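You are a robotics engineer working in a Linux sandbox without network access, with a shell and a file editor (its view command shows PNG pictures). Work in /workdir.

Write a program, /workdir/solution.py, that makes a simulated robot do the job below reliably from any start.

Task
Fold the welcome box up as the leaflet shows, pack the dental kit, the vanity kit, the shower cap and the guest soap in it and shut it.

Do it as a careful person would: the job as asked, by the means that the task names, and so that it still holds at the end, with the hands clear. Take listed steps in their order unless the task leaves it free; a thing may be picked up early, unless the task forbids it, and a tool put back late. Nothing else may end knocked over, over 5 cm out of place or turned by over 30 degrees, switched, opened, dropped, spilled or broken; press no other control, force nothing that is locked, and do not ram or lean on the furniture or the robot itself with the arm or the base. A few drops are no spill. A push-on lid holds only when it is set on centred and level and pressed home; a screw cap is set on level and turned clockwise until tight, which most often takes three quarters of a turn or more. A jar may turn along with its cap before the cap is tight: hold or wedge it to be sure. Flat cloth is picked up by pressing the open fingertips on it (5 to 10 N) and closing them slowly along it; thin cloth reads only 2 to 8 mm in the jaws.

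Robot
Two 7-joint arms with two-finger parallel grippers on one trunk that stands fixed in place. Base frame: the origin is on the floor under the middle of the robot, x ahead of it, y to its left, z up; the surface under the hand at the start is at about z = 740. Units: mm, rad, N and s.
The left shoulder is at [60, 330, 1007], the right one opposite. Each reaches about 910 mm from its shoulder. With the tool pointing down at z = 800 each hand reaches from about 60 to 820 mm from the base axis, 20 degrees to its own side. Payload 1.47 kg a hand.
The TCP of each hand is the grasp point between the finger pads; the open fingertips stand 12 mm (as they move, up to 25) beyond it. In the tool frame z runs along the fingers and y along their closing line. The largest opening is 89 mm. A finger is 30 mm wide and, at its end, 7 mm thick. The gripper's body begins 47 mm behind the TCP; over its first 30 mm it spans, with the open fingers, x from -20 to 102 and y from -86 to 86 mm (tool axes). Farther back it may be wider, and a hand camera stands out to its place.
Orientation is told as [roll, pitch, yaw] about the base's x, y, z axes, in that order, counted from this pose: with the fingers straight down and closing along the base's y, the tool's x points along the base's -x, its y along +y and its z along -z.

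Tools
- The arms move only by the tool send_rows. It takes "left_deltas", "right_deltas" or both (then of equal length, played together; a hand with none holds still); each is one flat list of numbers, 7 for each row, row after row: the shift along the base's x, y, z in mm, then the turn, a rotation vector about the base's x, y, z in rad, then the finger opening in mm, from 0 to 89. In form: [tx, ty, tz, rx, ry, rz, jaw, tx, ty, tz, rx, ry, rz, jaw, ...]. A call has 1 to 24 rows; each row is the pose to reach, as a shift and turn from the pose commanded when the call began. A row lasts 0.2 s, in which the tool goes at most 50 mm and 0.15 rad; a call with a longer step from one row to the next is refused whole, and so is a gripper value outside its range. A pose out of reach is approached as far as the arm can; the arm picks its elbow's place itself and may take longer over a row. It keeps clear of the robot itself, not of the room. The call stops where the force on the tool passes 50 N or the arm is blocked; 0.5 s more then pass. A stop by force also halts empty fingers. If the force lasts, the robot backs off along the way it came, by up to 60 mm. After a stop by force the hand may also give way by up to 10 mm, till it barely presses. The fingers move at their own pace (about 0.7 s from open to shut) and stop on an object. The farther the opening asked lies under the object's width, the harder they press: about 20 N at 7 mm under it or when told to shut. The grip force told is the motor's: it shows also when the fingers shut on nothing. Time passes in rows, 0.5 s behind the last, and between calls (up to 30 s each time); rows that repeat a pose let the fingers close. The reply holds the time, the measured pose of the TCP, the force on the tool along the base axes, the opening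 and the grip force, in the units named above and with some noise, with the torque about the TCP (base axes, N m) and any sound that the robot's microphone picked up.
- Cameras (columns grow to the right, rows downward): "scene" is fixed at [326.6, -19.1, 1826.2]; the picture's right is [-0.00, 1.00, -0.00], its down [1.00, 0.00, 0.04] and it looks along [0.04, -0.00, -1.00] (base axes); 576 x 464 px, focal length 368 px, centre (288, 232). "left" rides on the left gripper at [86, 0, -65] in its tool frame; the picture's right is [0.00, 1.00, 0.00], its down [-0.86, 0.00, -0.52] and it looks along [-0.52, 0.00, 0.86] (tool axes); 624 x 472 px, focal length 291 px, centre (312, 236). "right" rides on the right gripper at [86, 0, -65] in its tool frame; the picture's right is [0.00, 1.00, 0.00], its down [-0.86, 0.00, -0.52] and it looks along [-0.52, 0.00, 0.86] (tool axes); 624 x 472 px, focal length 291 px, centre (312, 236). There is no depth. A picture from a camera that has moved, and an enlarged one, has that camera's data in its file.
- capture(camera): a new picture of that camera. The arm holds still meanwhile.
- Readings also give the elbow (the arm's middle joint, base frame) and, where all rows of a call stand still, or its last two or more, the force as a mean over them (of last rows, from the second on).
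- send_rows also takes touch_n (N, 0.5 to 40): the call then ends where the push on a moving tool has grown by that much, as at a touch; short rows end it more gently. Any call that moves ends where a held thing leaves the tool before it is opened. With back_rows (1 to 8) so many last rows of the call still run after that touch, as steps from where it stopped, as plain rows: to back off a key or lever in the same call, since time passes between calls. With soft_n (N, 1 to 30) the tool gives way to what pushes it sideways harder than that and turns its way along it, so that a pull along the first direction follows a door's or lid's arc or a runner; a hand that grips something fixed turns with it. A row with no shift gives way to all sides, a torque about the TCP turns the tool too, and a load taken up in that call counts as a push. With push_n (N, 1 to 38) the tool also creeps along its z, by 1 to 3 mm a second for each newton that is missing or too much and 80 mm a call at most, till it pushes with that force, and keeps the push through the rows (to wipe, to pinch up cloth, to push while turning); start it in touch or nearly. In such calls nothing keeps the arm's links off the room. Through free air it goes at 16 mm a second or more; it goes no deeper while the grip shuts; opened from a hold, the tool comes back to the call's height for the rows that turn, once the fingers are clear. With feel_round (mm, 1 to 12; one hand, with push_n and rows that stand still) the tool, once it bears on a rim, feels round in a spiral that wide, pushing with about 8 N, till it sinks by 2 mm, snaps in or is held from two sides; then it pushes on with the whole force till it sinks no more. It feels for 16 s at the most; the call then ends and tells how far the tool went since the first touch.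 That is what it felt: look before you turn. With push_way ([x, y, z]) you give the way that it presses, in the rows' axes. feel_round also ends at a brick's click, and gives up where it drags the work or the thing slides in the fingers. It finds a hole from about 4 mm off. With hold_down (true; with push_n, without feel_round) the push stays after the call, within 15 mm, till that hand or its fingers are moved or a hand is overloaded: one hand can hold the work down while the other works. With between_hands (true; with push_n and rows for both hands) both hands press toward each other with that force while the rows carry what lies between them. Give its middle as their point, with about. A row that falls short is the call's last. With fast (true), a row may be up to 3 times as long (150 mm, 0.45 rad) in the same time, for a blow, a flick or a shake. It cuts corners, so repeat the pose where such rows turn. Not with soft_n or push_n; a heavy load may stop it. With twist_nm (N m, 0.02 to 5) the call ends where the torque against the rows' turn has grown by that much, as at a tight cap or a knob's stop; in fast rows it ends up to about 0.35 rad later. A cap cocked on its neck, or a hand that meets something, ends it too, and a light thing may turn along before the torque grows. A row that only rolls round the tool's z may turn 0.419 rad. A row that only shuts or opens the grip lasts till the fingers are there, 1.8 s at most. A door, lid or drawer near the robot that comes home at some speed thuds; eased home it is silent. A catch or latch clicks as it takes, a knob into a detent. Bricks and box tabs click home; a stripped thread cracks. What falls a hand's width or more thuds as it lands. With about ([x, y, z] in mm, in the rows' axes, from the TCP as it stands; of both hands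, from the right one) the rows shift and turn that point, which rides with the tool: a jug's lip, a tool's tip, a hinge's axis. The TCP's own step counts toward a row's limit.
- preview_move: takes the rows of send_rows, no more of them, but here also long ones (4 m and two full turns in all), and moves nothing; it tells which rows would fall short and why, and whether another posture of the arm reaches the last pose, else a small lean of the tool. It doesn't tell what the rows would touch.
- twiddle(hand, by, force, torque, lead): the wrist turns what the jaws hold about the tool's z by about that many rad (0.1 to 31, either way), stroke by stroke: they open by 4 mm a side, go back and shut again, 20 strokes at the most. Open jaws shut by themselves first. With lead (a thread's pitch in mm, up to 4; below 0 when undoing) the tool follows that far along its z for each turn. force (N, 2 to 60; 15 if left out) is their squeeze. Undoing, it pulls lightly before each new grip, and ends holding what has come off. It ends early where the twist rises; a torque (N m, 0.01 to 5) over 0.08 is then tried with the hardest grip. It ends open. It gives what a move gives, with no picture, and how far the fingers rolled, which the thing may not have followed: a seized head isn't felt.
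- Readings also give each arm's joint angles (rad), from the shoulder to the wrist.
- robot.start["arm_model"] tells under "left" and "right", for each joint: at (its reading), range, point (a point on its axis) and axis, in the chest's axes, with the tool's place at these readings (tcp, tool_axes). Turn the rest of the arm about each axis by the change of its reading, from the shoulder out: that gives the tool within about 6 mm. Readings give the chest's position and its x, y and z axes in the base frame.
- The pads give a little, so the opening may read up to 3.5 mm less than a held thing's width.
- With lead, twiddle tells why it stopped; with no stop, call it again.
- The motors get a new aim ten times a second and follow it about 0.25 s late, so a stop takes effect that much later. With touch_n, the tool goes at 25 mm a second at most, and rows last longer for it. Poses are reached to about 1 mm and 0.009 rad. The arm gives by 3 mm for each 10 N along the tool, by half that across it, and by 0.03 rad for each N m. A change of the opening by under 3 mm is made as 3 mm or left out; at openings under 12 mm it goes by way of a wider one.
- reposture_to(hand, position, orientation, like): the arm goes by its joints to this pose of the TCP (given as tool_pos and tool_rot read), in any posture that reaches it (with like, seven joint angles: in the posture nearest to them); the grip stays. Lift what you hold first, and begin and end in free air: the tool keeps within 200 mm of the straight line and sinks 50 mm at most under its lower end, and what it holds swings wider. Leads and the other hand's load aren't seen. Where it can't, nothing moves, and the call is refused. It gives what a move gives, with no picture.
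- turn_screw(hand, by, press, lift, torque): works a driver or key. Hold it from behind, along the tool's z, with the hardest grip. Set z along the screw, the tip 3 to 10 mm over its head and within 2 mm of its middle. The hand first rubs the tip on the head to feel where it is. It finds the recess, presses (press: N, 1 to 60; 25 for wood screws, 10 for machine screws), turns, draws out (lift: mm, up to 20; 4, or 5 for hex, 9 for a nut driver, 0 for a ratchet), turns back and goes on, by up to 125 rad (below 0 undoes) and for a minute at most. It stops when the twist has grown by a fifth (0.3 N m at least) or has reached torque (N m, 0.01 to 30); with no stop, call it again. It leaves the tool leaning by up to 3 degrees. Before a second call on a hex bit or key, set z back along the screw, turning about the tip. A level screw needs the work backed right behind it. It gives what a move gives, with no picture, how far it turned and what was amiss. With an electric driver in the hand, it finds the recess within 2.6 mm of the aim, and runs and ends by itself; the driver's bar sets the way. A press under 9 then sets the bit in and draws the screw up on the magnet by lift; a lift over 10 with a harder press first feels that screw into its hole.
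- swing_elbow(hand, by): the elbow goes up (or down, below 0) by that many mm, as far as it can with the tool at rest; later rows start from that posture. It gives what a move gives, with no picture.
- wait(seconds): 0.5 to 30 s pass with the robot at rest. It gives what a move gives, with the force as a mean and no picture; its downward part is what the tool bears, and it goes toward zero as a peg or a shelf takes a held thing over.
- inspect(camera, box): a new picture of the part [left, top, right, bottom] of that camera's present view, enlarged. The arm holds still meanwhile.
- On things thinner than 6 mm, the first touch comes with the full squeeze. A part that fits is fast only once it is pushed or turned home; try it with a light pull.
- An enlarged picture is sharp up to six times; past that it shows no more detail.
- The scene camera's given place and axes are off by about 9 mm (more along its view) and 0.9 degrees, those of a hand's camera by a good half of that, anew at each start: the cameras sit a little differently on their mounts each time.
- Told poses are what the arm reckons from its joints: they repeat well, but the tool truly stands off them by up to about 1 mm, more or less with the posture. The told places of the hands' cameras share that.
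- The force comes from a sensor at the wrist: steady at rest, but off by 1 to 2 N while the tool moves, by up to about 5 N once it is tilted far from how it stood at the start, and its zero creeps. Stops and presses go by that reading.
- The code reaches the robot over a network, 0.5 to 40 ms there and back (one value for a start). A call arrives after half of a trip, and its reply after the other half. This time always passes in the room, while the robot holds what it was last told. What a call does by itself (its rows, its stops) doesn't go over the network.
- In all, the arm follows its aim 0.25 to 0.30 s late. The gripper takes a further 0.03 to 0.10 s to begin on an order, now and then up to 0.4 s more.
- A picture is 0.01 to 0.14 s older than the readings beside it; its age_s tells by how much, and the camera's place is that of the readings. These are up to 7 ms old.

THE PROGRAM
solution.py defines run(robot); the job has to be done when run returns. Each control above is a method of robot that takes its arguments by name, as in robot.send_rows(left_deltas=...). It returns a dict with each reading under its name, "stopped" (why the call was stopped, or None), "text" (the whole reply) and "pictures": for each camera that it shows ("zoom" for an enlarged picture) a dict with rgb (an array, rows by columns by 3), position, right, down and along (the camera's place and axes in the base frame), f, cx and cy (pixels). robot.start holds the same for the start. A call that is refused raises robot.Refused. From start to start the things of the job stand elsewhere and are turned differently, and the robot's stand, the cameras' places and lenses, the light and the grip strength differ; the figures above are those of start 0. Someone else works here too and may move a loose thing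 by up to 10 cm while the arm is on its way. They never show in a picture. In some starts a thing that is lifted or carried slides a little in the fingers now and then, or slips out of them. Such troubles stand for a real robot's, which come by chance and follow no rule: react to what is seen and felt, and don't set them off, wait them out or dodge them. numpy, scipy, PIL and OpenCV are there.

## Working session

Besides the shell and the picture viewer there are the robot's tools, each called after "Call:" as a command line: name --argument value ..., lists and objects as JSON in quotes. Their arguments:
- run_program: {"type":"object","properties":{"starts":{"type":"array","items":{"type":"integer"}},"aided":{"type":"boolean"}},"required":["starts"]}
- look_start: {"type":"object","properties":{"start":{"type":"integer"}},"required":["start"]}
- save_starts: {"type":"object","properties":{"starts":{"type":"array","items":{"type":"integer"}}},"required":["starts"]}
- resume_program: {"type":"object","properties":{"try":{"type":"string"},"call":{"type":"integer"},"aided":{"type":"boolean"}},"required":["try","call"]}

Start 0 reads:
clock: 0.0
left_tool_pos: [442.2, 136.6, 1007.0]
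left_tool_rot: [0.0, 0.0, 0.0]
left_contact_force: [0.0, 0.0, 0.0]
left_torque: [0.0, 0.0, 0.0]
left_gripper_width: 88.7
left_gripper_force: 0.1
left_joint angles: [0.702, -0.166, -0.218, 2.1, -0.038, 1.203, -2.641]
left_elbow: [69.0, 337.1, 1304.1]
right_tool_pos: [415.5, -203.2, 1017.9]
right_tool_rot: [0.0, 0.0, 0.0]
right_contact_force: [0.0, 0.0, 0.0]
right_torque: [0.0, 0.0, 0.0]
right_gripper_width: 88.7
right_gripper_force: 0.0
right_joint angles: [1.391, -0.564, -0.85, 2.215, -0.424, 1.344, -2.416]
right_elbow: [76.0, -461.9, 1273.0]
chest position: [0.0, -0.2, 1006.9]
chest axes: [[1.0, 0.0004, 0.0], [-0.0004, 1.0, 0.0], [0.0, 0.0, 1.0]]
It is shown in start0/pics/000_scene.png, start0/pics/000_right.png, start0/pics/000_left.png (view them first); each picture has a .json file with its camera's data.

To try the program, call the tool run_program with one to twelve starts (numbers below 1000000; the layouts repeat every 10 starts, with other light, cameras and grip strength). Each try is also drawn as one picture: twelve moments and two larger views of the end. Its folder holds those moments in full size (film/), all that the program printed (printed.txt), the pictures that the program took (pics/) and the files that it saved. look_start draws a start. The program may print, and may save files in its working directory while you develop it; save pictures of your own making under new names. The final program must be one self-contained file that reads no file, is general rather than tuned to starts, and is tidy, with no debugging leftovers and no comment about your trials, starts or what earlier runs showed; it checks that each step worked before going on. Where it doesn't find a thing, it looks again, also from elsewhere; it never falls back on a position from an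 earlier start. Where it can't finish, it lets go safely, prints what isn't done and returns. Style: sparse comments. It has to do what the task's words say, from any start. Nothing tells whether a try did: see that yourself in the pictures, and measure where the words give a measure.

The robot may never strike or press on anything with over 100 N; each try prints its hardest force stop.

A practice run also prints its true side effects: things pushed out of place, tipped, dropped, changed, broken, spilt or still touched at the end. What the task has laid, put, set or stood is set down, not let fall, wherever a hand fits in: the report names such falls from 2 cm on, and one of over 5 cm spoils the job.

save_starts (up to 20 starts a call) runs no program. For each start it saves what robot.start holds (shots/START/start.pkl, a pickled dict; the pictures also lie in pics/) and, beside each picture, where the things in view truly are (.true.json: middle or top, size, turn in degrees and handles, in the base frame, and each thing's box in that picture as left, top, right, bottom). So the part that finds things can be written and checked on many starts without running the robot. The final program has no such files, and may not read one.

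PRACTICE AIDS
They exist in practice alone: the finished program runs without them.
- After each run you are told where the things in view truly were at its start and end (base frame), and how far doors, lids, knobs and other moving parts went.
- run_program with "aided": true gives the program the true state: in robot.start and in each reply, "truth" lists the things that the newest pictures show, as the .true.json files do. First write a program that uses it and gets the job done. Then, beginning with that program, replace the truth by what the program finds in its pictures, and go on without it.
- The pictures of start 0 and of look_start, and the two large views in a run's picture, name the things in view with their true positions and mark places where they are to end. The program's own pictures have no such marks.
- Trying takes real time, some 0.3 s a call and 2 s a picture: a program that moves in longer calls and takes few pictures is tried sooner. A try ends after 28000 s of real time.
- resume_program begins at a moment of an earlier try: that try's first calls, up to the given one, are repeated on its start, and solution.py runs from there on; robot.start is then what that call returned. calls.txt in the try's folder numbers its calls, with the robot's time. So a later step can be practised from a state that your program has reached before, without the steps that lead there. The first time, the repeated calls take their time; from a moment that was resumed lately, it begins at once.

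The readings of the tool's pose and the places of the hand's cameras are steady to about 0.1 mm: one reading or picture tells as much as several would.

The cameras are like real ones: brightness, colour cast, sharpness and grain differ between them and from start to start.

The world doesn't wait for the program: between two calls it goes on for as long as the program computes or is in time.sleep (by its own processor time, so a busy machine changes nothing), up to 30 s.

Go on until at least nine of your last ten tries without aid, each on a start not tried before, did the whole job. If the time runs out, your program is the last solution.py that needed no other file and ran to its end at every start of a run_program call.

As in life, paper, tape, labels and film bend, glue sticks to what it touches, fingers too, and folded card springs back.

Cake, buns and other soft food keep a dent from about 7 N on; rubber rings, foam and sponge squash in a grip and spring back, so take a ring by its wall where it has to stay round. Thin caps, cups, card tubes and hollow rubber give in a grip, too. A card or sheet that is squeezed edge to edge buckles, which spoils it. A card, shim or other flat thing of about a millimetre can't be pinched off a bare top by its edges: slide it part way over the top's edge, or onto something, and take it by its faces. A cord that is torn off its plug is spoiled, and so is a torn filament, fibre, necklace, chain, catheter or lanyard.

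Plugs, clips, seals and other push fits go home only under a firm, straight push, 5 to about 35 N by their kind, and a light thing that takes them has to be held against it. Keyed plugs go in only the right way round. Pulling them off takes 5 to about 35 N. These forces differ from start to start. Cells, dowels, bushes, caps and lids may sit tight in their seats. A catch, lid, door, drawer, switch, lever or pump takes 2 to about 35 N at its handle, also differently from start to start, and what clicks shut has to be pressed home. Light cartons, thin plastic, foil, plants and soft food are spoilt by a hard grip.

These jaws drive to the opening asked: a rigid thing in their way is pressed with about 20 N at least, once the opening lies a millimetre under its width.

```bash
cd /workdir; ls -laR . | head -60; cat start0/pics/*.json; nproc; free -g; python3 -c "import cv2, numpy, scipy; print(cv2.__version__, numpy.__version__, scipy.__version__)"
```

```text
.:
total 16
drwxr-xr-x  4 agent agent 4096 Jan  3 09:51 .
drwxr-xr-x 22 root  root  4096 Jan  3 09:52 ..
drwxr-xr-x  2 agent agent 4096 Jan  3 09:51 pics
drwxr-xr-x  3 agent agent 4096 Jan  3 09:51 start0

./pics:
total 8
drwxr-xr-x 2 agent agent 4096 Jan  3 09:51 .
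drwxr-xr-x 4 agent agent 4096 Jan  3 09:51 ..

./start0:
total 12
drwxr-xr-x 3 agent agent 4096 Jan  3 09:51 .
drwxr-xr-x 4 agent agent 4096 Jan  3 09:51 ..
drwxr-xr-x 2 agent agent 4096 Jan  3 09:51 pics

./start0/pics:
total 1228
drwxr-xr-x 2 agent agent   4096 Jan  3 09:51 .
drwxr-xr-x 3 agent agent   4096 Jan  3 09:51 ..
-rw-r--r-- 1 agent agent    193 Jan  1  1970 000_left.json
-rw-r--r-- 1 agent agent 374335 Jan  1  1970 000_left.png
-rw-r--r-- 1 agent agent    192 Jan  1  1970 000_right.json
-rw-r--r-- 1 agent agent 446959 Jan  1  1970 000_right.png
-rw-r--r-- 1 agent agent    193 Jan  1  1970 000_scene.json
-rw-r--r-- 1 agent agent 406613 Jan  1  1970 000_scene.png
{"position": [355.1, 135.9, 1071.5], "right": [-0.0016, 1.0, 0.0006], "down": [0.8564, 0.0011, 0.5164], "along": [0.5164, 0.0014, -0.8564], "f": 290.7, "cx": 312.0, "cy": 236.0, "age_s": 0.014}{"position": [329.0, -204.2, 1082.4], "right": [-0.0024, 1.0, 0.0008], "down": [0.8565, 0.0017, 0.5161], "along": [0.5161, 0.002, -0.8565], "f": 290.7, "cx": 312.0, "cy": 236.0, "age_s": 0.02}{"position": [326.6, -19.1, 1826.2], "right": [-0.0004, 1.0, -0.0019], "down": [0.9993, 0.0005, 0.037], "along": [0.037, -0.0019, -0.9993], "f": 368.4, "cx": 288.0, "cy": 232.0, "age_s": 0.023}2
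               total        used        free      shared  buff/cache   available
Mem:               3           0           3           0           0           3
Swap:              0           0           0
4.12.0 2.3.5 1.16.1
```

View /workdir/start0/pics/000_scene.png

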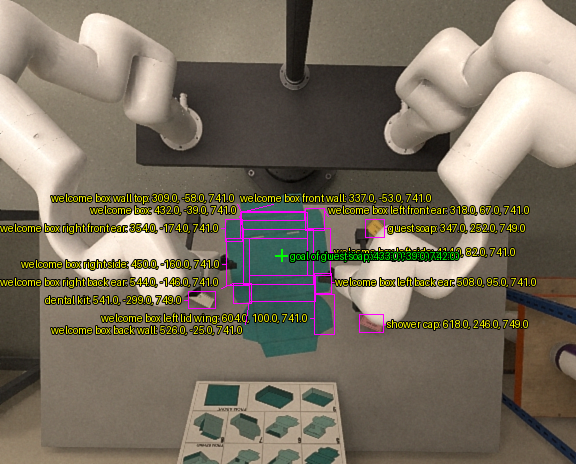

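View /workdir/start0/pics/000_right.png

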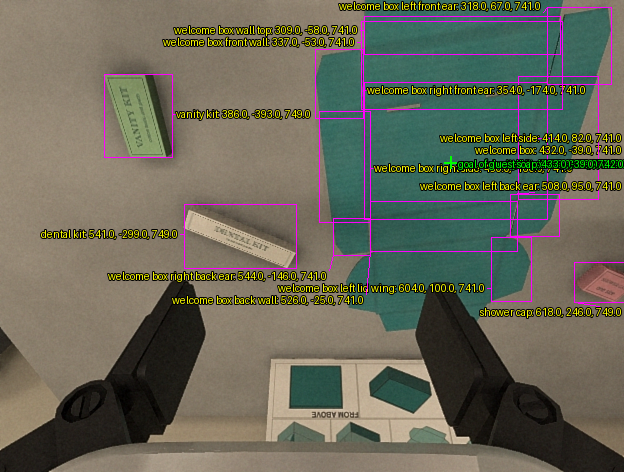

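View /workdir/start0/pics/000_left.png

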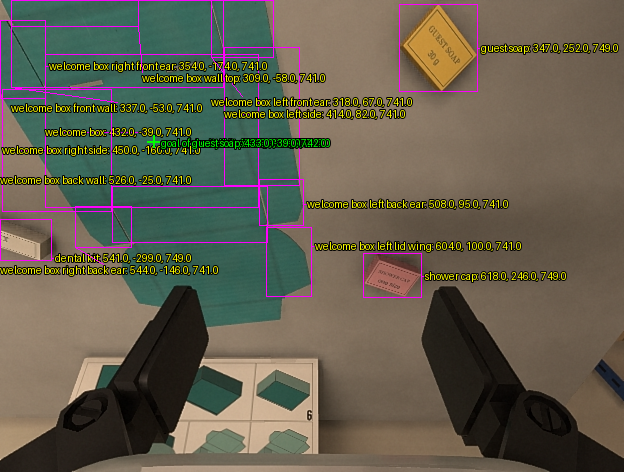

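Call:
save_starts --starts '[0,1,2,3,4,5,6,7,8,9,10,11,12,13,14,15,16,17,18,19]'

```text
shots/0: start.pkl, pics/000_scene.true.json, pics/000_right.true.json, pics/000_left.true.json
shots/1: start.pkl, pics/000_scene.true.json, pics/000_right.true.json, pics/000_left.true.json
shots/2: start.pkl, pics/000_scene.true.json, pics/000_right.true.json, pics/000_left.true.json
shots/3: start.pkl, pics/000_scene.true.json, pics/000_right.true.json, pics/000_left.true.json
shots/4: start.pkl, pics/000_scene.true.json, pics/000_right.true.json, pics/000_left.true.json
shots/5: start.pkl, pics/000_scene.true.json, pics/000_right.true.json, pics/000_left.true.json
shots/6: start.pkl, pics/000_scene.true.json, pics/000_right.true.json, pics/000_left.true.json
shots/7: start.pkl, pics/000_scene.true.json, pics/000_right.true.json, pics/000_left.true.json
shots/8: start.pkl, pics/000_scene.true.json, pics/000_right.true.json, pics/000_left.true.json
shots/9: start.pkl, pics/000_scene.true.json, pics/000_right.true.json, pics/000_left.true.json
shots/10: start.pkl, pics/000_scene.true.json, pics/000_right.true.json, pics/000_left.true.json
shots/11: start.pkl, pics/000_scene.true.json, pics/000_right.true.json, pics/000_left.true.json
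shots/12: start.pkl, pics/000_scene.true.json, pics/000_right.true.json, pics/000_left.true.json
shots/13: start.pkl, pics/000_scene.true.json, pics/000_right.true.json, pics/000_left.true.json
shots/14: start.pkl, pics/000_scene.true.json, pics/000_right.true.json, pics/000_left.true.json
shots/15: start.pkl, pics/000_scene.true.json, pics/000_right.true.json, pics/000_left.true.json
shots/16: start.pkl, pics/000_scene.true.json, pics/000_right.true.json, pics/000_left.true.json
shots/17: start.pkl, pics/000_scene.true.json, pics/000_right.true.json, pics/000_left.true.json
shots/18: start.pkl, pics/000_scene.true.json, pics/000_right.true.json, pics/000_left.true.json
shots/19: start.pkl, pics/000_scene.true.json, pics/000_right.true.json, pics/000_left.true.json
```

```bash
cd /workdir; ls -R shots/0; cat shots/0/pics/000_scene.true.json; echo; python3 -c "
import pickle
s=pickle.load(open('shots/0/start.pkl','rb'))
for k,v in s.items():
    if k=='pictures':
        for c,p in v.items(): print(c,{a:(b.shape if hasattr(b,'shape') and b.ndim==3 else b) for a,b in p.items()})
    else: print(k,':',v)
"
```

```text
shots/0:
pics
start.pkl

shots/0/pics:
000_left.json
000_left.png
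000_left.true.json
000_right.json
000_right.png
000_right.true.json
000_scene.json
000_scene.png
000_scene.true.json
{"time_s": 0.0, "things": [{"name": "welcome box", "centre": [432.0, -39.0, 741.0], "size": [192.0, 139.0, 2.0], "yaw": -81.0, "tilt": 0, "foot_top_z": [740.0, 742.0], "box": [243, 229, 313, 284]}, {"name": "dental kit", "centre": [541.0, -299.0, 749.0], "size": [150.0, 30.0, 19.0], "yaw": 64.0, "tilt": 0, "foot_top_z": [740.0, 759.0], "box": [188, 291, 215, 308]}, {"name": "welcome box inside", "top": [433.0, -39.0, 742.0], "size": [166.0, 106.0], "yaw": -81.0}, {"name": "vanity kit", "centre": [386.0, -393.0, 749.0], "size": [84.0, 42.0, 18.0], "yaw": -180.0, "tilt": 0, "foot_top_z": [740.0, 758.0]}, {"name": "shower cap", "centre": [618.0, 246.0, 749.0], "size": [66.0, 44.0, 18.0], "yaw": 68.0, "tilt": 0, "foot_top_z": [740.0, 758.0], "box": [359, 314, 383, 332]}, {"name": "guest soap", "centre": [347.0, 252.0, 749.0], "size": [58.0, 40.0, 19.0], "yaw": 49.0, "tilt": 0, "foot_top_z": [740.0, 759.0], "box": [365, 219, 384, 237]}, {"name": "welcome box left side", "centre": [414.0, 82.0, 741.0], "moves": "turns", "axis": [0.99, 0.15, 0.0], "pivot": [417.0, 56.0, 741.0], "now": 0.0, "shut_open": [90.0, 0.0], "box": [307, 228, 330, 275]}, {"name": "welcome box left back ear", "centre": [508.0, 95.0, 741.0], "handles": [[530.0, 88.0, 741.0]], "moves": "turns", "axis": [0.15, -0.99, 0.0], "pivot": [480.0, 92.0, 741.0], "now": 0.0, "shut_open": [90.0, 0.0], "box": [314, 273, 331, 293]}, {"name": "welcome box right side", "centre": [450.0, -160.0, 741.0], "moves": "turns", "axis": [-0.99, -0.15, 0.0], "pivot": [446.0, -134.0, 741.0], "now": 0.0, "shut_open": [90.0, 0.0], "box": [226, 238, 249, 285]}, {"name": "welcome box right front ear", "centre": [354.0, -174.0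, 741.0], "handles": [[331.0, -173.0, 741.0]], "moves": "turns", "axis": [-0.15, 0.99, 0.0], "pivot": [383.0, -170.0, 741.0], "now": -0.0, "shut_open": [90.0, 0.0], "box": [225, 219, 242, 241]}, {"name": "welcome box left front ear", "centre": [318.0, 67.0, 741.0], "handles": [[297.0, 53.0, 741.0]], "moves": "turns", "axis": [-0.15, 0.99, 0.0], "pivot": [347.0, 72.0, 741.0], "now": -0.0, "shut_open": [90.0, 0.0], "box": [305, 208, 324, 230]}, {"name": "welcome box right back ear", "centre": [544.0, -146.0, 741.0], "handles": [[564.0, -138.0, 741.0]], "moves": "turns", "axis": [0.15, -0.99, 0.0], "pivot": [516.0, -150.0, 741.0], "now": 0.0, "shut_open": [90.0, 0.0], "box": [233, 283, 251, 303]}, {"name": "welcome box left lid wing", "centre": [604.0, 100.0, 741.0], "handles": [[614.0, 119.0, 741.0]], "moves": "turns", "axis": [0.99, 0.15, 0.0], "pivot": [604.0, 80.0, 741.0], "now": 0.0, "shut_open": [90.0, 0.0], "box": [314, 294, 334, 334]}, {"name": "welcome box back wall", "centre": [526.0, -25.0, 741.0], "moves": "turns", "axis": [0.15, -0.99, 0.0], "pivot": [500.0, -29.0, 741.0], "now": -0.0, "shut_open": [90.0, 0.0], "box": [249, 275, 315, 301]}, {"name": "welcome box front wall", "centre": [337.0, -53.0, 741.0], "moves": "turns", "axis": [-0.15, 0.99, 0.0], "pivot": [363.0, -50.0, 741.0], "now": -0.0, "shut_open": [90.0, 0.0], "box": [240, 212, 307, 238]}, {"name": "welcome box wall top", "centre": [309.0, -58.0, 741.0], "moves": "turns", "axis": [-0.15, 0.99, 0.0], "pivot": [311.0, -57.0, 741.0], "now": -0.0, "shut_open": [90.0, 0.0], "box": [241, 211, 304, 220]}]}
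stopped : None
text : clock: 0.0
left_tool_pos: [442.2, 136.6, 1007.0]
left_tool_rot: [0.0, 0.0, 0.0]
left_contact_force: [0.0, 0.0, 0.0]
left_torque: [0.0, 0.0, 0.0]
left_gripper_width: 88.7
left_gripper_force: 0.1
left_joint angles: [0.702, -0.166, -0.218, 2.1, -0.038, 1.203, -2.641]
left_elbow: [69.0, 337.1, 1304.1]
right_tool_pos: [415.5, -203.2, 1017.9]
right_tool_rot: [0.0, 0.0, 0.0]
right_contact_force: [0.0, 0.0, 0.0]
right_torque: [0.0, 0.0, 0.0]
right_gripper_width: 88.7
right_gripper_force: 0.0
right_joint angles: [1.391, -0.564, -0.85, 2.215, -0.424, 1.344, -2.416]
right_elbow: [76.0, -461.9, 1273.0]
chest position: [0.0, -0.2, 1006.9]
chest axes: [[1.0, 0.0004, 0.0], [-0.0004, 1.0, 0.0], [0.0, 0.0, 1.0]]
clock : 0.0
left_tool_pos : [442.2, 136.6, 1007.0]
left_tool_rot : [0.0, 0.0, 0.0]
left_contact_force : [0.0, 0.0, 0.0]
left_torque : [0.0, 0.0, 0.0]
left_gripper_width : 88.7
left_gripper_force : 0.1
left_joint angles : [0.702, -0.166, -0.218, 2.1, -0.038, 1.203, -2.641]
left_elbow : [69.0, 337.1, 1304.1]
right_tool_pos : [415.5, -203.2, 1017.9]
right_tool_rot : [0.0, 0.0, 0.0]
right_contact_force : [0.0, 0.0, 0.0]
right_torque : [0.0, 0.0, 0.0]
right_gripper_width : 88.7
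right_gripper_force : 0.0
right_joint angles : [1.391, -0.564, -0.85, 2.215, -0.424, 1.344, -2.416]
right_elbow : [76.0, -461.9, 1273.0]
chest position : [0.0, -0.2, 1006.9]
chest axes : [[1.0, 0.0004, 0.0], [-0.0004, 1.0, 0.0], [0.0, 0.0, 1.0]]
scene {'position': array([ 326.6,  -19.1, 1826.2]), 'right': array([-4.0e-04,  1.0e+00, -1.9e-03]), 'down': array([9.993e-01, 5.000e-04, 3.700e-02]), 'along': array([ 0.037 , -0.0019, -0.9993]), 'f': 368.4, 'cx': 288.0, 'cy': 232.0, 'age_s': 0.023, 'rgb': (464, 576, 3)}
right {'position': array([ 329. , -204.2, 1082.4]), 'right': array([-2.4e-03,  1.0e+00,  8.0e-04]), 'down': array([0.8565, 0.0017, 0.5161]), 'along': array([ 0.5161,  0.002 , -0.8565]), 'f': 290.7, 'cx': 312.0, 'cy': 236.0, 'age_s': 0.02, 'rgb': (472, 624, 3)}
left {'position': array([ 355.1,  135.9, 1071.5]), 'right': array([-1.6e-03,  1.0e+00,  6.0e-04]), 'down': array([0.8564, 0.0011, 0.5164]), 'along': array([ 0.5164,  0.0014, -0.8564]), 'f': 290.7, 'cx': 312.0, 'cy': 236.0, 'age_s': 0.014, 'rgb': (472, 624, 3)}
arm_model : {'left': {'at': [0.70145, -0.16493, -0.21764, 2.09963, -0.03805, 1.20323, -2.64121], 'range': [[-3.05433, 3.05433], [-2.02458, 2.05949], [-3.05433, 3.05433], [-0.05236, 3.15905], [-3.05433, 3.05433], [-1.65806, 3.10669], [-3.05433, 3.05433]], 'point': [[60.0, 330.0, 0.0], [60.0, 330.0, 0.0], [23.2, 361.1, 289.0], [69.2, 337.1, 297.4], [375.5, 173.0, 246.7], [375.5, 173.0, 246.7], [442.2, 136.5, 149.7]], 'axis': [[0.0, 0.0, -1.0], [0.6454, 0.7639, 0.0], [0.1254, -0.106, -0.9864], [0.4675, 0.8833, -0.0355], [-0.8188, 0.4478, 0.3592], [0.4798, 0.8774, 0.0001], [-0.0002, 0.0, 1.0]], 'slides': [False, False, False, False, False, False, False], 'tcp': [442.2, 136.5, -0.1], 'tool_axes': [[-1.0, 0.0001, -0.0002], [0.0001, 1.0, 0.0], [0.0002, 0.0, -1.0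]]}, 'right': {'at': [1.3912, -0.56304, -0.8505, 2.2143, -0.42446, 1.34303, -2.41606], 'range': [[-3.05433, 3.05433], [-2.02458, 2.05949], [-3.05433, 3.05433], [-0.05236, 3.15905], [-3.05433, 3.05433], [-1.65806, 3.10669], [-3.05433, 3.05433]], 'point': [[60.0, -330.0, 0.0], [60.0, -330.0, 0.0], [32.1, -483.9, 247.8], [76.1, -462.1, 266.3], [358.7, -253.9, 257.7], [358.7, -253.9, 257.7], [415.6, -203.4, 160.7]], 'axis': [[0.0, 0.0, 1.0], [-0.9839, 0.1786, 0.0], [-0.0953, -0.5252, 0.8456], [-0.5355, 0.7432, 0.4012], [0.7285, 0.6468, -0.2257], [-0.6639, 0.7478, 0.0], [0.0, 0.0, -1.0]], 'slides': [False, False, False, False, False, False, False], 'tcp': [415.6, -203.4, 10.9], 'tool_axes': [[-1.0, -0.0004, 0.0], [-0.0004, 1.0, 0.0], [0.0, 0.0, -1.0]]}}
```

```bash
cd /workdir; mkdir -p tmp; python3 -c "
import pickle, numpy as np, cv2
ims=[]
for i in range(10):
    s=pickle.load(open(f'shots/{i}/start.pkl','rb'))
    ims.append(s['pictures']['scene']['rgb'][:,:,::-1])
ims+= [np.zeros_like(ims[0])]*2
cv2.imwrite('tmp/a.png',np.vstack([np.hstack(ims[j*3:j*3+3]) for j in range(2)]))
cv2.imwrite('tmp/b.png',np.vstack([np.hstack(ims[j*3:j*3+3]) for j in range(2,4)]))
"
python3 - <<'E'
import json,glob
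for i in range(20):
    th={}
    for c in ['scene','left','right']:
        for t in json.load(open(f'/workdir/shots/{i}/pics/000_{c}.true.json'))['things']:
            th[t['name']]=t
    print(i)
    for n,t in th.items():
        if 'size' in t: print('   ',n,t.get('centre',t.get('top')),t['size'],t['yaw'])
    if i in (0,1): print(list(th))
E
```

```text
0
    welcome box [432.0, -39.0, 741.0] [192.0, 139.0, 2.0] -81.0
    dental kit [541.0, -299.0, 749.0] [150.0, 30.0, 19.0] 64.0
    welcome box inside [433.0, -39.0, 742.0] [166.0, 106.0] -81.0
    vanity kit [386.0, -393.0, 749.0] [84.0, 42.0, 18.0] -180.0
    shower cap [618.0, 246.0, 749.0] [66.0, 44.0, 18.0] 68.0
    guest soap [347.0, 252.0, 749.0] [58.0, 40.0, 19.0] 49.0
['welcome box', 'dental kit', 'welcome box inside', 'vanity kit', 'shower cap', 'guest soap', 'welcome box left side', 'welcome box left back ear', 'welcome box right side', 'welcome box right front ear', 'welcome box left front ear', 'welcome box right back ear', 'welcome box left lid wing', 'welcome box back wall', 'welcome box front wall', 'welcome box wall top']
1
    welcome box [532.0, -36.0, 741.0] [192.0, 139.0, 2.0] -99.0
    dental kit [653.0, -293.0, 749.0] [150.0, 30.0, 19.0] -50.0
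    welcome box inside [533.0, -37.0, 742.0] [166.0, 106.0] -99.0
    vanity kit [532.0, -319.0, 749.0] [84.0, 42.0, 18.0] 63.0
    shower cap [671.0, 208.0, 749.0] [66.0, 44.0, 18.0] -153.0
    guest soap [515.0, 182.0, 749.0] [58.0, 40.0, 19.0] 1.0
['welcome box', 'dental kit', 'welcome box inside', 'vanity kit', 'shower cap', 'guest soap', 'welcome box right front ear', 'welcome box right side', 'welcome box right back ear', 'welcome box left front ear', 'welcome box front wall', 'welcome box wall top', 'welcome box inner wall', 'welcome box left side', 'welcome box back wall', 'welcome box right lid wing']
2
    welcome box [588.0, 59.0, 741.0] [192.0, 139.0, 2.0] -149.0
    dental kit [590.0, -317.0, 749.0] [150.0, 30.0, 19.0] -55.0
    welcome box inside [589.0, 58.0, 742.0] [166.0, 106.0] -149.0
    vanity kit [415.0, -156.0, 749.0] [84.0, 42.0, 18.0] -4.0
    shower cap [693.0, 366.0, 749.0] [66.0, 44.0, 18.0] 111.0
    guest soap [580.0, 298.0, 749.0] [58.0, 40.0, 19.0] -32.0
3
    welcome box [527.0, -48.0, 741.0] [192.0, 139.0, 2.0] -83.0
    dental kit [467.0, -350.0, 749.0] [150.0, 30.0, 19.0] -90.0
    welcome box inside [528.0, -48.0, 742.0] [166.0, 106.0] -83.0
    vanity kit [619.0, -374.0, 749.0] [84.0, 42.0, 18.0] -93.0
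    shower cap [488.0, 225.0, 749.0] [66.0, 44.0, 18.0] 31.0
    guest soap [665.0, 168.0, 749.0] [58.0, 40.0, 19.0] -113.0
4
    welcome box [511.0, -1.0, 741.0] [192.0, 139.0, 2.0] -123.0
    dental kit [603.0, -432.0, 749.0] [150.0, 30.0, 19.0] 5.0
    welcome box inside [512.0, -2.0, 742.0] [166.0, 106.0] -123.0
    vanity kit [442.0, -257.0, 749.0] [84.0, 42.0, 18.0] -66.0
    shower cap [447.0, 244.0, 749.0] [66.0, 44.0, 18.0] -160.0
    guest soap [655.0, 248.0, 749.0] [58.0, 40.0, 19.0] -12.0
5
    welcome box [653.0, 84.0, 741.0] [192.0, 139.0, 2.0] 71.0
    dental kit [479.0, -176.0, 749.0] [150.0, 30.0, 19.0] -160.0
    welcome box inside [652.0, 84.0, 742.0] [166.0, 106.0] 71.0
    vanity kit [625.0, -197.0, 749.0] [84.0, 42.0, 18.0] -35.0
    shower cap [620.0, 325.0, 749.0] [66.0, 44.0, 18.0] 107.0
    guest soap [487.0, 339.0, 749.0] [58.0, 40.0, 19.0] -20.0
6
    welcome box [551.0, -107.0, 741.0] [192.0, 139.0, 2.0] -103.0
    dental kit [571.0, -400.0, 749.0] [150.0, 30.0, 19.0] -74.0
    welcome box inside [552.0, -108.0, 742.0] [166.0, 106.0] -103.0
    vanity kit [697.0, -367.0, 749.0] [84.0, 42.0, 18.0] 63.0
    shower cap [611.0, 118.0, 749.0] [66.0, 44.0, 18.0] -25.0
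    guest soap [524.0, 218.0, 749.0] [58.0, 40.0, 19.0] 151.0
7
    welcome box [519.0, -65.0, 741.0] [192.0, 139.0, 2.0] -74.0
    dental kit [482.0, -303.0, 749.0] [150.0, 30.0, 19.0] -175.0
    welcome box inside [520.0, -65.0, 742.0] [166.0, 106.0] -74.0
    vanity kit [671.0, -302.0, 749.0] [84.0, 42.0, 18.0] 21.0
    shower cap [512.0, 167.0, 749.0] [66.0, 44.0, 18.0] 72.0
    guest soap [423.0, 315.0, 749.0] [58.0, 40.0, 19.0] 120.0
8
    welcome box [559.0, 17.0, 741.0] [192.0, 139.0, 2.0] -61.0
    dental kit [500.0, -188.0, 751.0] [150.0, 30.0, 19.0] -123.0
    welcome box inside [560.0, 17.0, 742.0] [166.0, 106.0] -61.0
    vanity kit [747.0, -275.0, 749.0] [84.0, 42.0, 18.0] -32.0
    shower cap [613.0, 306.0, 749.0] [66.0, 44.0, 18.0] 28.0
    guest soap [539.0, 389.0, 749.0] [58.0, 40.0, 19.0] -73.0
9
    welcome box [545.0, 40.0, 741.0] [192.0, 139.0, 2.0] -109.0
    dental kit [619.0, -251.0, 749.0] [150.0, 30.0, 19.0] 21.0
    welcome box inside [546.0, 40.0, 742.0] [166.0, 106.0] -109.0
    vanity kit [433.0, -168.0, 749.0] [84.0, 42.0, 18.0] -75.0
    shower cap [459.0, 390.0, 749.0] [66.0, 44.0, 18.0] -52.0
    guest soap [541.0, 344.0, 749.0] [58.0, 40.0, 19.0] -100.0
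10
    welcome box [432.0, -39.0, 741.0] [192.0, 139.0, 2.0] -81.0
    dental kit [541.0, -299.0, 749.0] [150.0, 30.0, 19.0] 64.0
    welcome box inside [433.0, -39.0, 742.0] [166.0, 106.0] -81.0
    vanity kit [386.0, -393.0, 749.0] [84.0, 42.0, 18.0] -180.0
    shower cap [618.0, 246.0, 749.0] [66.0, 44.0, 18.0] 68.0
    guest soap [347.0, 252.0, 749.0] [58.0, 40.0, 19.0] 49.0
11
    welcome box [532.0, -36.0, 741.0] [192.0, 139.0, 2.0] -99.0
    dental kit [653.0, -293.0, 749.0] [150.0, 30.0, 19.0] -50.0
    welcome box inside [533.0, -37.0, 742.0] [166.0, 106.0] -99.0
    vanity kit [532.0, -319.0, 749.0] [84.0, 42.0, 18.0] 63.0
    shower cap [671.0, 208.0, 749.0] [66.0, 44.0, 18.0] -153.0
    guest soap [515.0, 182.0, 749.0] [58.0, 40.0, 19.0] 1.0
12
    welcome box [588.0, 59.0, 741.0] [192.0, 139.0, 2.0] -149.0
    dental kit [590.0, -317.0, 749.0] [150.0, 30.0, 19.0] -55.0
    welcome box inside [588.0, 58.0, 742.0] [166.0, 106.0] -149.0
    vanity kit [416.0, -156.0, 749.0] [84.0, 42.0, 18.0] -4.0
    shower cap [693.0, 366.0, 749.0] [66.0, 44.0, 18.0] 111.0
    guest soap [580.0, 298.0, 749.0] [58.0, 40.0, 19.0] -32.0
13
    welcome box [527.0, -48.0, 741.0] [192.0, 139.0, 2.0] -83.0
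    dental kit [467.0, -350.0, 749.0] [150.0, 30.0, 19.0] -90.0
    welcome box inside [528.0, -48.0, 742.0] [166.0, 106.0] -83.0
    vanity kit [619.0, -374.0, 749.0] [84.0, 42.0, 18.0] -93.0
    shower cap [488.0, 225.0, 749.0] [66.0, 44.0, 18.0] 31.0
    guest soap [665.0, 168.0, 749.0] [58.0, 40.0, 19.0] -113.0
14
    welcome box [511.0, -1.0, 741.0] [192.0, 139.0, 2.0] -123.0
    dental kit [603.0, -432.0, 749.0] [150.0, 30.0, 19.0] 5.0
    welcome box inside [512.0, -2.0, 742.0] [166.0, 106.0] -123.0
    vanity kit [442.0, -257.0, 749.0] [84.0, 42.0, 18.0] -66.0
    shower cap [447.0, 244.0, 749.0] [66.0, 44.0, 18.0] -160.0
    guest soap [655.0, 248.0, 749.0] [58.0, 40.0, 19.0] -12.0
15
    welcome box [653.0, 84.0, 741.0] [192.0, 139.0, 2.0] 71.0
    dental kit [479.0, -176.0, 749.0] [150.0, 30.0, 19.0] -160.0
    welcome box inside [652.0, 85.0, 742.0] [166.0, 106.0] 71.0
    vanity kit [625.0, -197.0, 749.0] [84.0, 42.0, 18.0] -35.0
    shower cap [620.0, 326.0, 749.0] [66.0, 44.0, 18.0] 107.0
    guest soap [487.0, 339.0, 749.0] [58.0, 40.0, 19.0] -20.0
16
    welcome box [551.0, -107.0, 741.0] [192.0, 139.0, 2.0] -103.0
    dental kit [571.0, -400.0, 749.0] [150.0, 30.0, 19.0] -74.0
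    welcome box inside [552.0, -108.0, 742.0] [166.0, 106.0] -103.0
    vanity kit [697.0, -367.0, 749.0] [84.0, 42.0, 18.0] 63.0
    shower cap [611.0, 118.0, 749.0] [66.0, 44.0, 18.0] -25.0
    guest soap [524.0, 218.0, 749.0] [58.0, 40.0, 19.0] 151.0
17
    welcome box [519.0, -65.0, 741.0] [192.0, 139.0, 2.0] -74.0
    dental kit [482.0, -303.0, 749.0] [150.0, 30.0, 19.0] -175.0
    welcome box inside [520.0, -65.0, 742.0] [166.0, 106.0] -74.0
    vanity kit [671.0, -302.0, 749.0] [84.0, 42.0, 18.0] 21.0
    shower cap [512.0, 167.0, 749.0] [66.0, 44.0, 18.0] 72.0
    guest soap [423.0, 315.0, 749.0] [58.0, 40.0, 19.0] 120.0
18
    welcome box [559.0, 17.0, 741.0] [192.0, 139.0, 2.0] -61.0
    dental kit [500.0, -188.0, 751.0] [150.0, 30.0, 19.0] -123.0
    welcome box inside [560.0, 17.0, 742.0] [166.0, 106.0] -61.0
    vanity kit [747.0, -275.0, 749.0] [84.0, 42.0, 18.0] -32.0
    shower cap [613.0, 306.0, 749.0] [66.0, 44.0, 18.0] 28.0
    guest soap [539.0, 389.0, 749.0] [58.0, 40.0, 19.0] -73.0
19
    welcome box [545.0, 40.0, 741.0] [192.0, 139.0, 2.0] -109.0
    dental kit [619.0, -251.0, 749.0] [150.0, 30.0, 19.0] 21.0
    welcome box inside [546.0, 40.0, 742.0] [166.0, 106.0] -109.0
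    vanity kit [433.0, -168.0, 749.0] [84.0, 42.0, 18.0] -75.0
    shower cap [459.0, 390.0, 749.0] [66.0, 44.0, 18.0] -52.0
    guest soap [541.0, 344.0, 749.0] [58.0, 40.0, 19.0] -100.0
```

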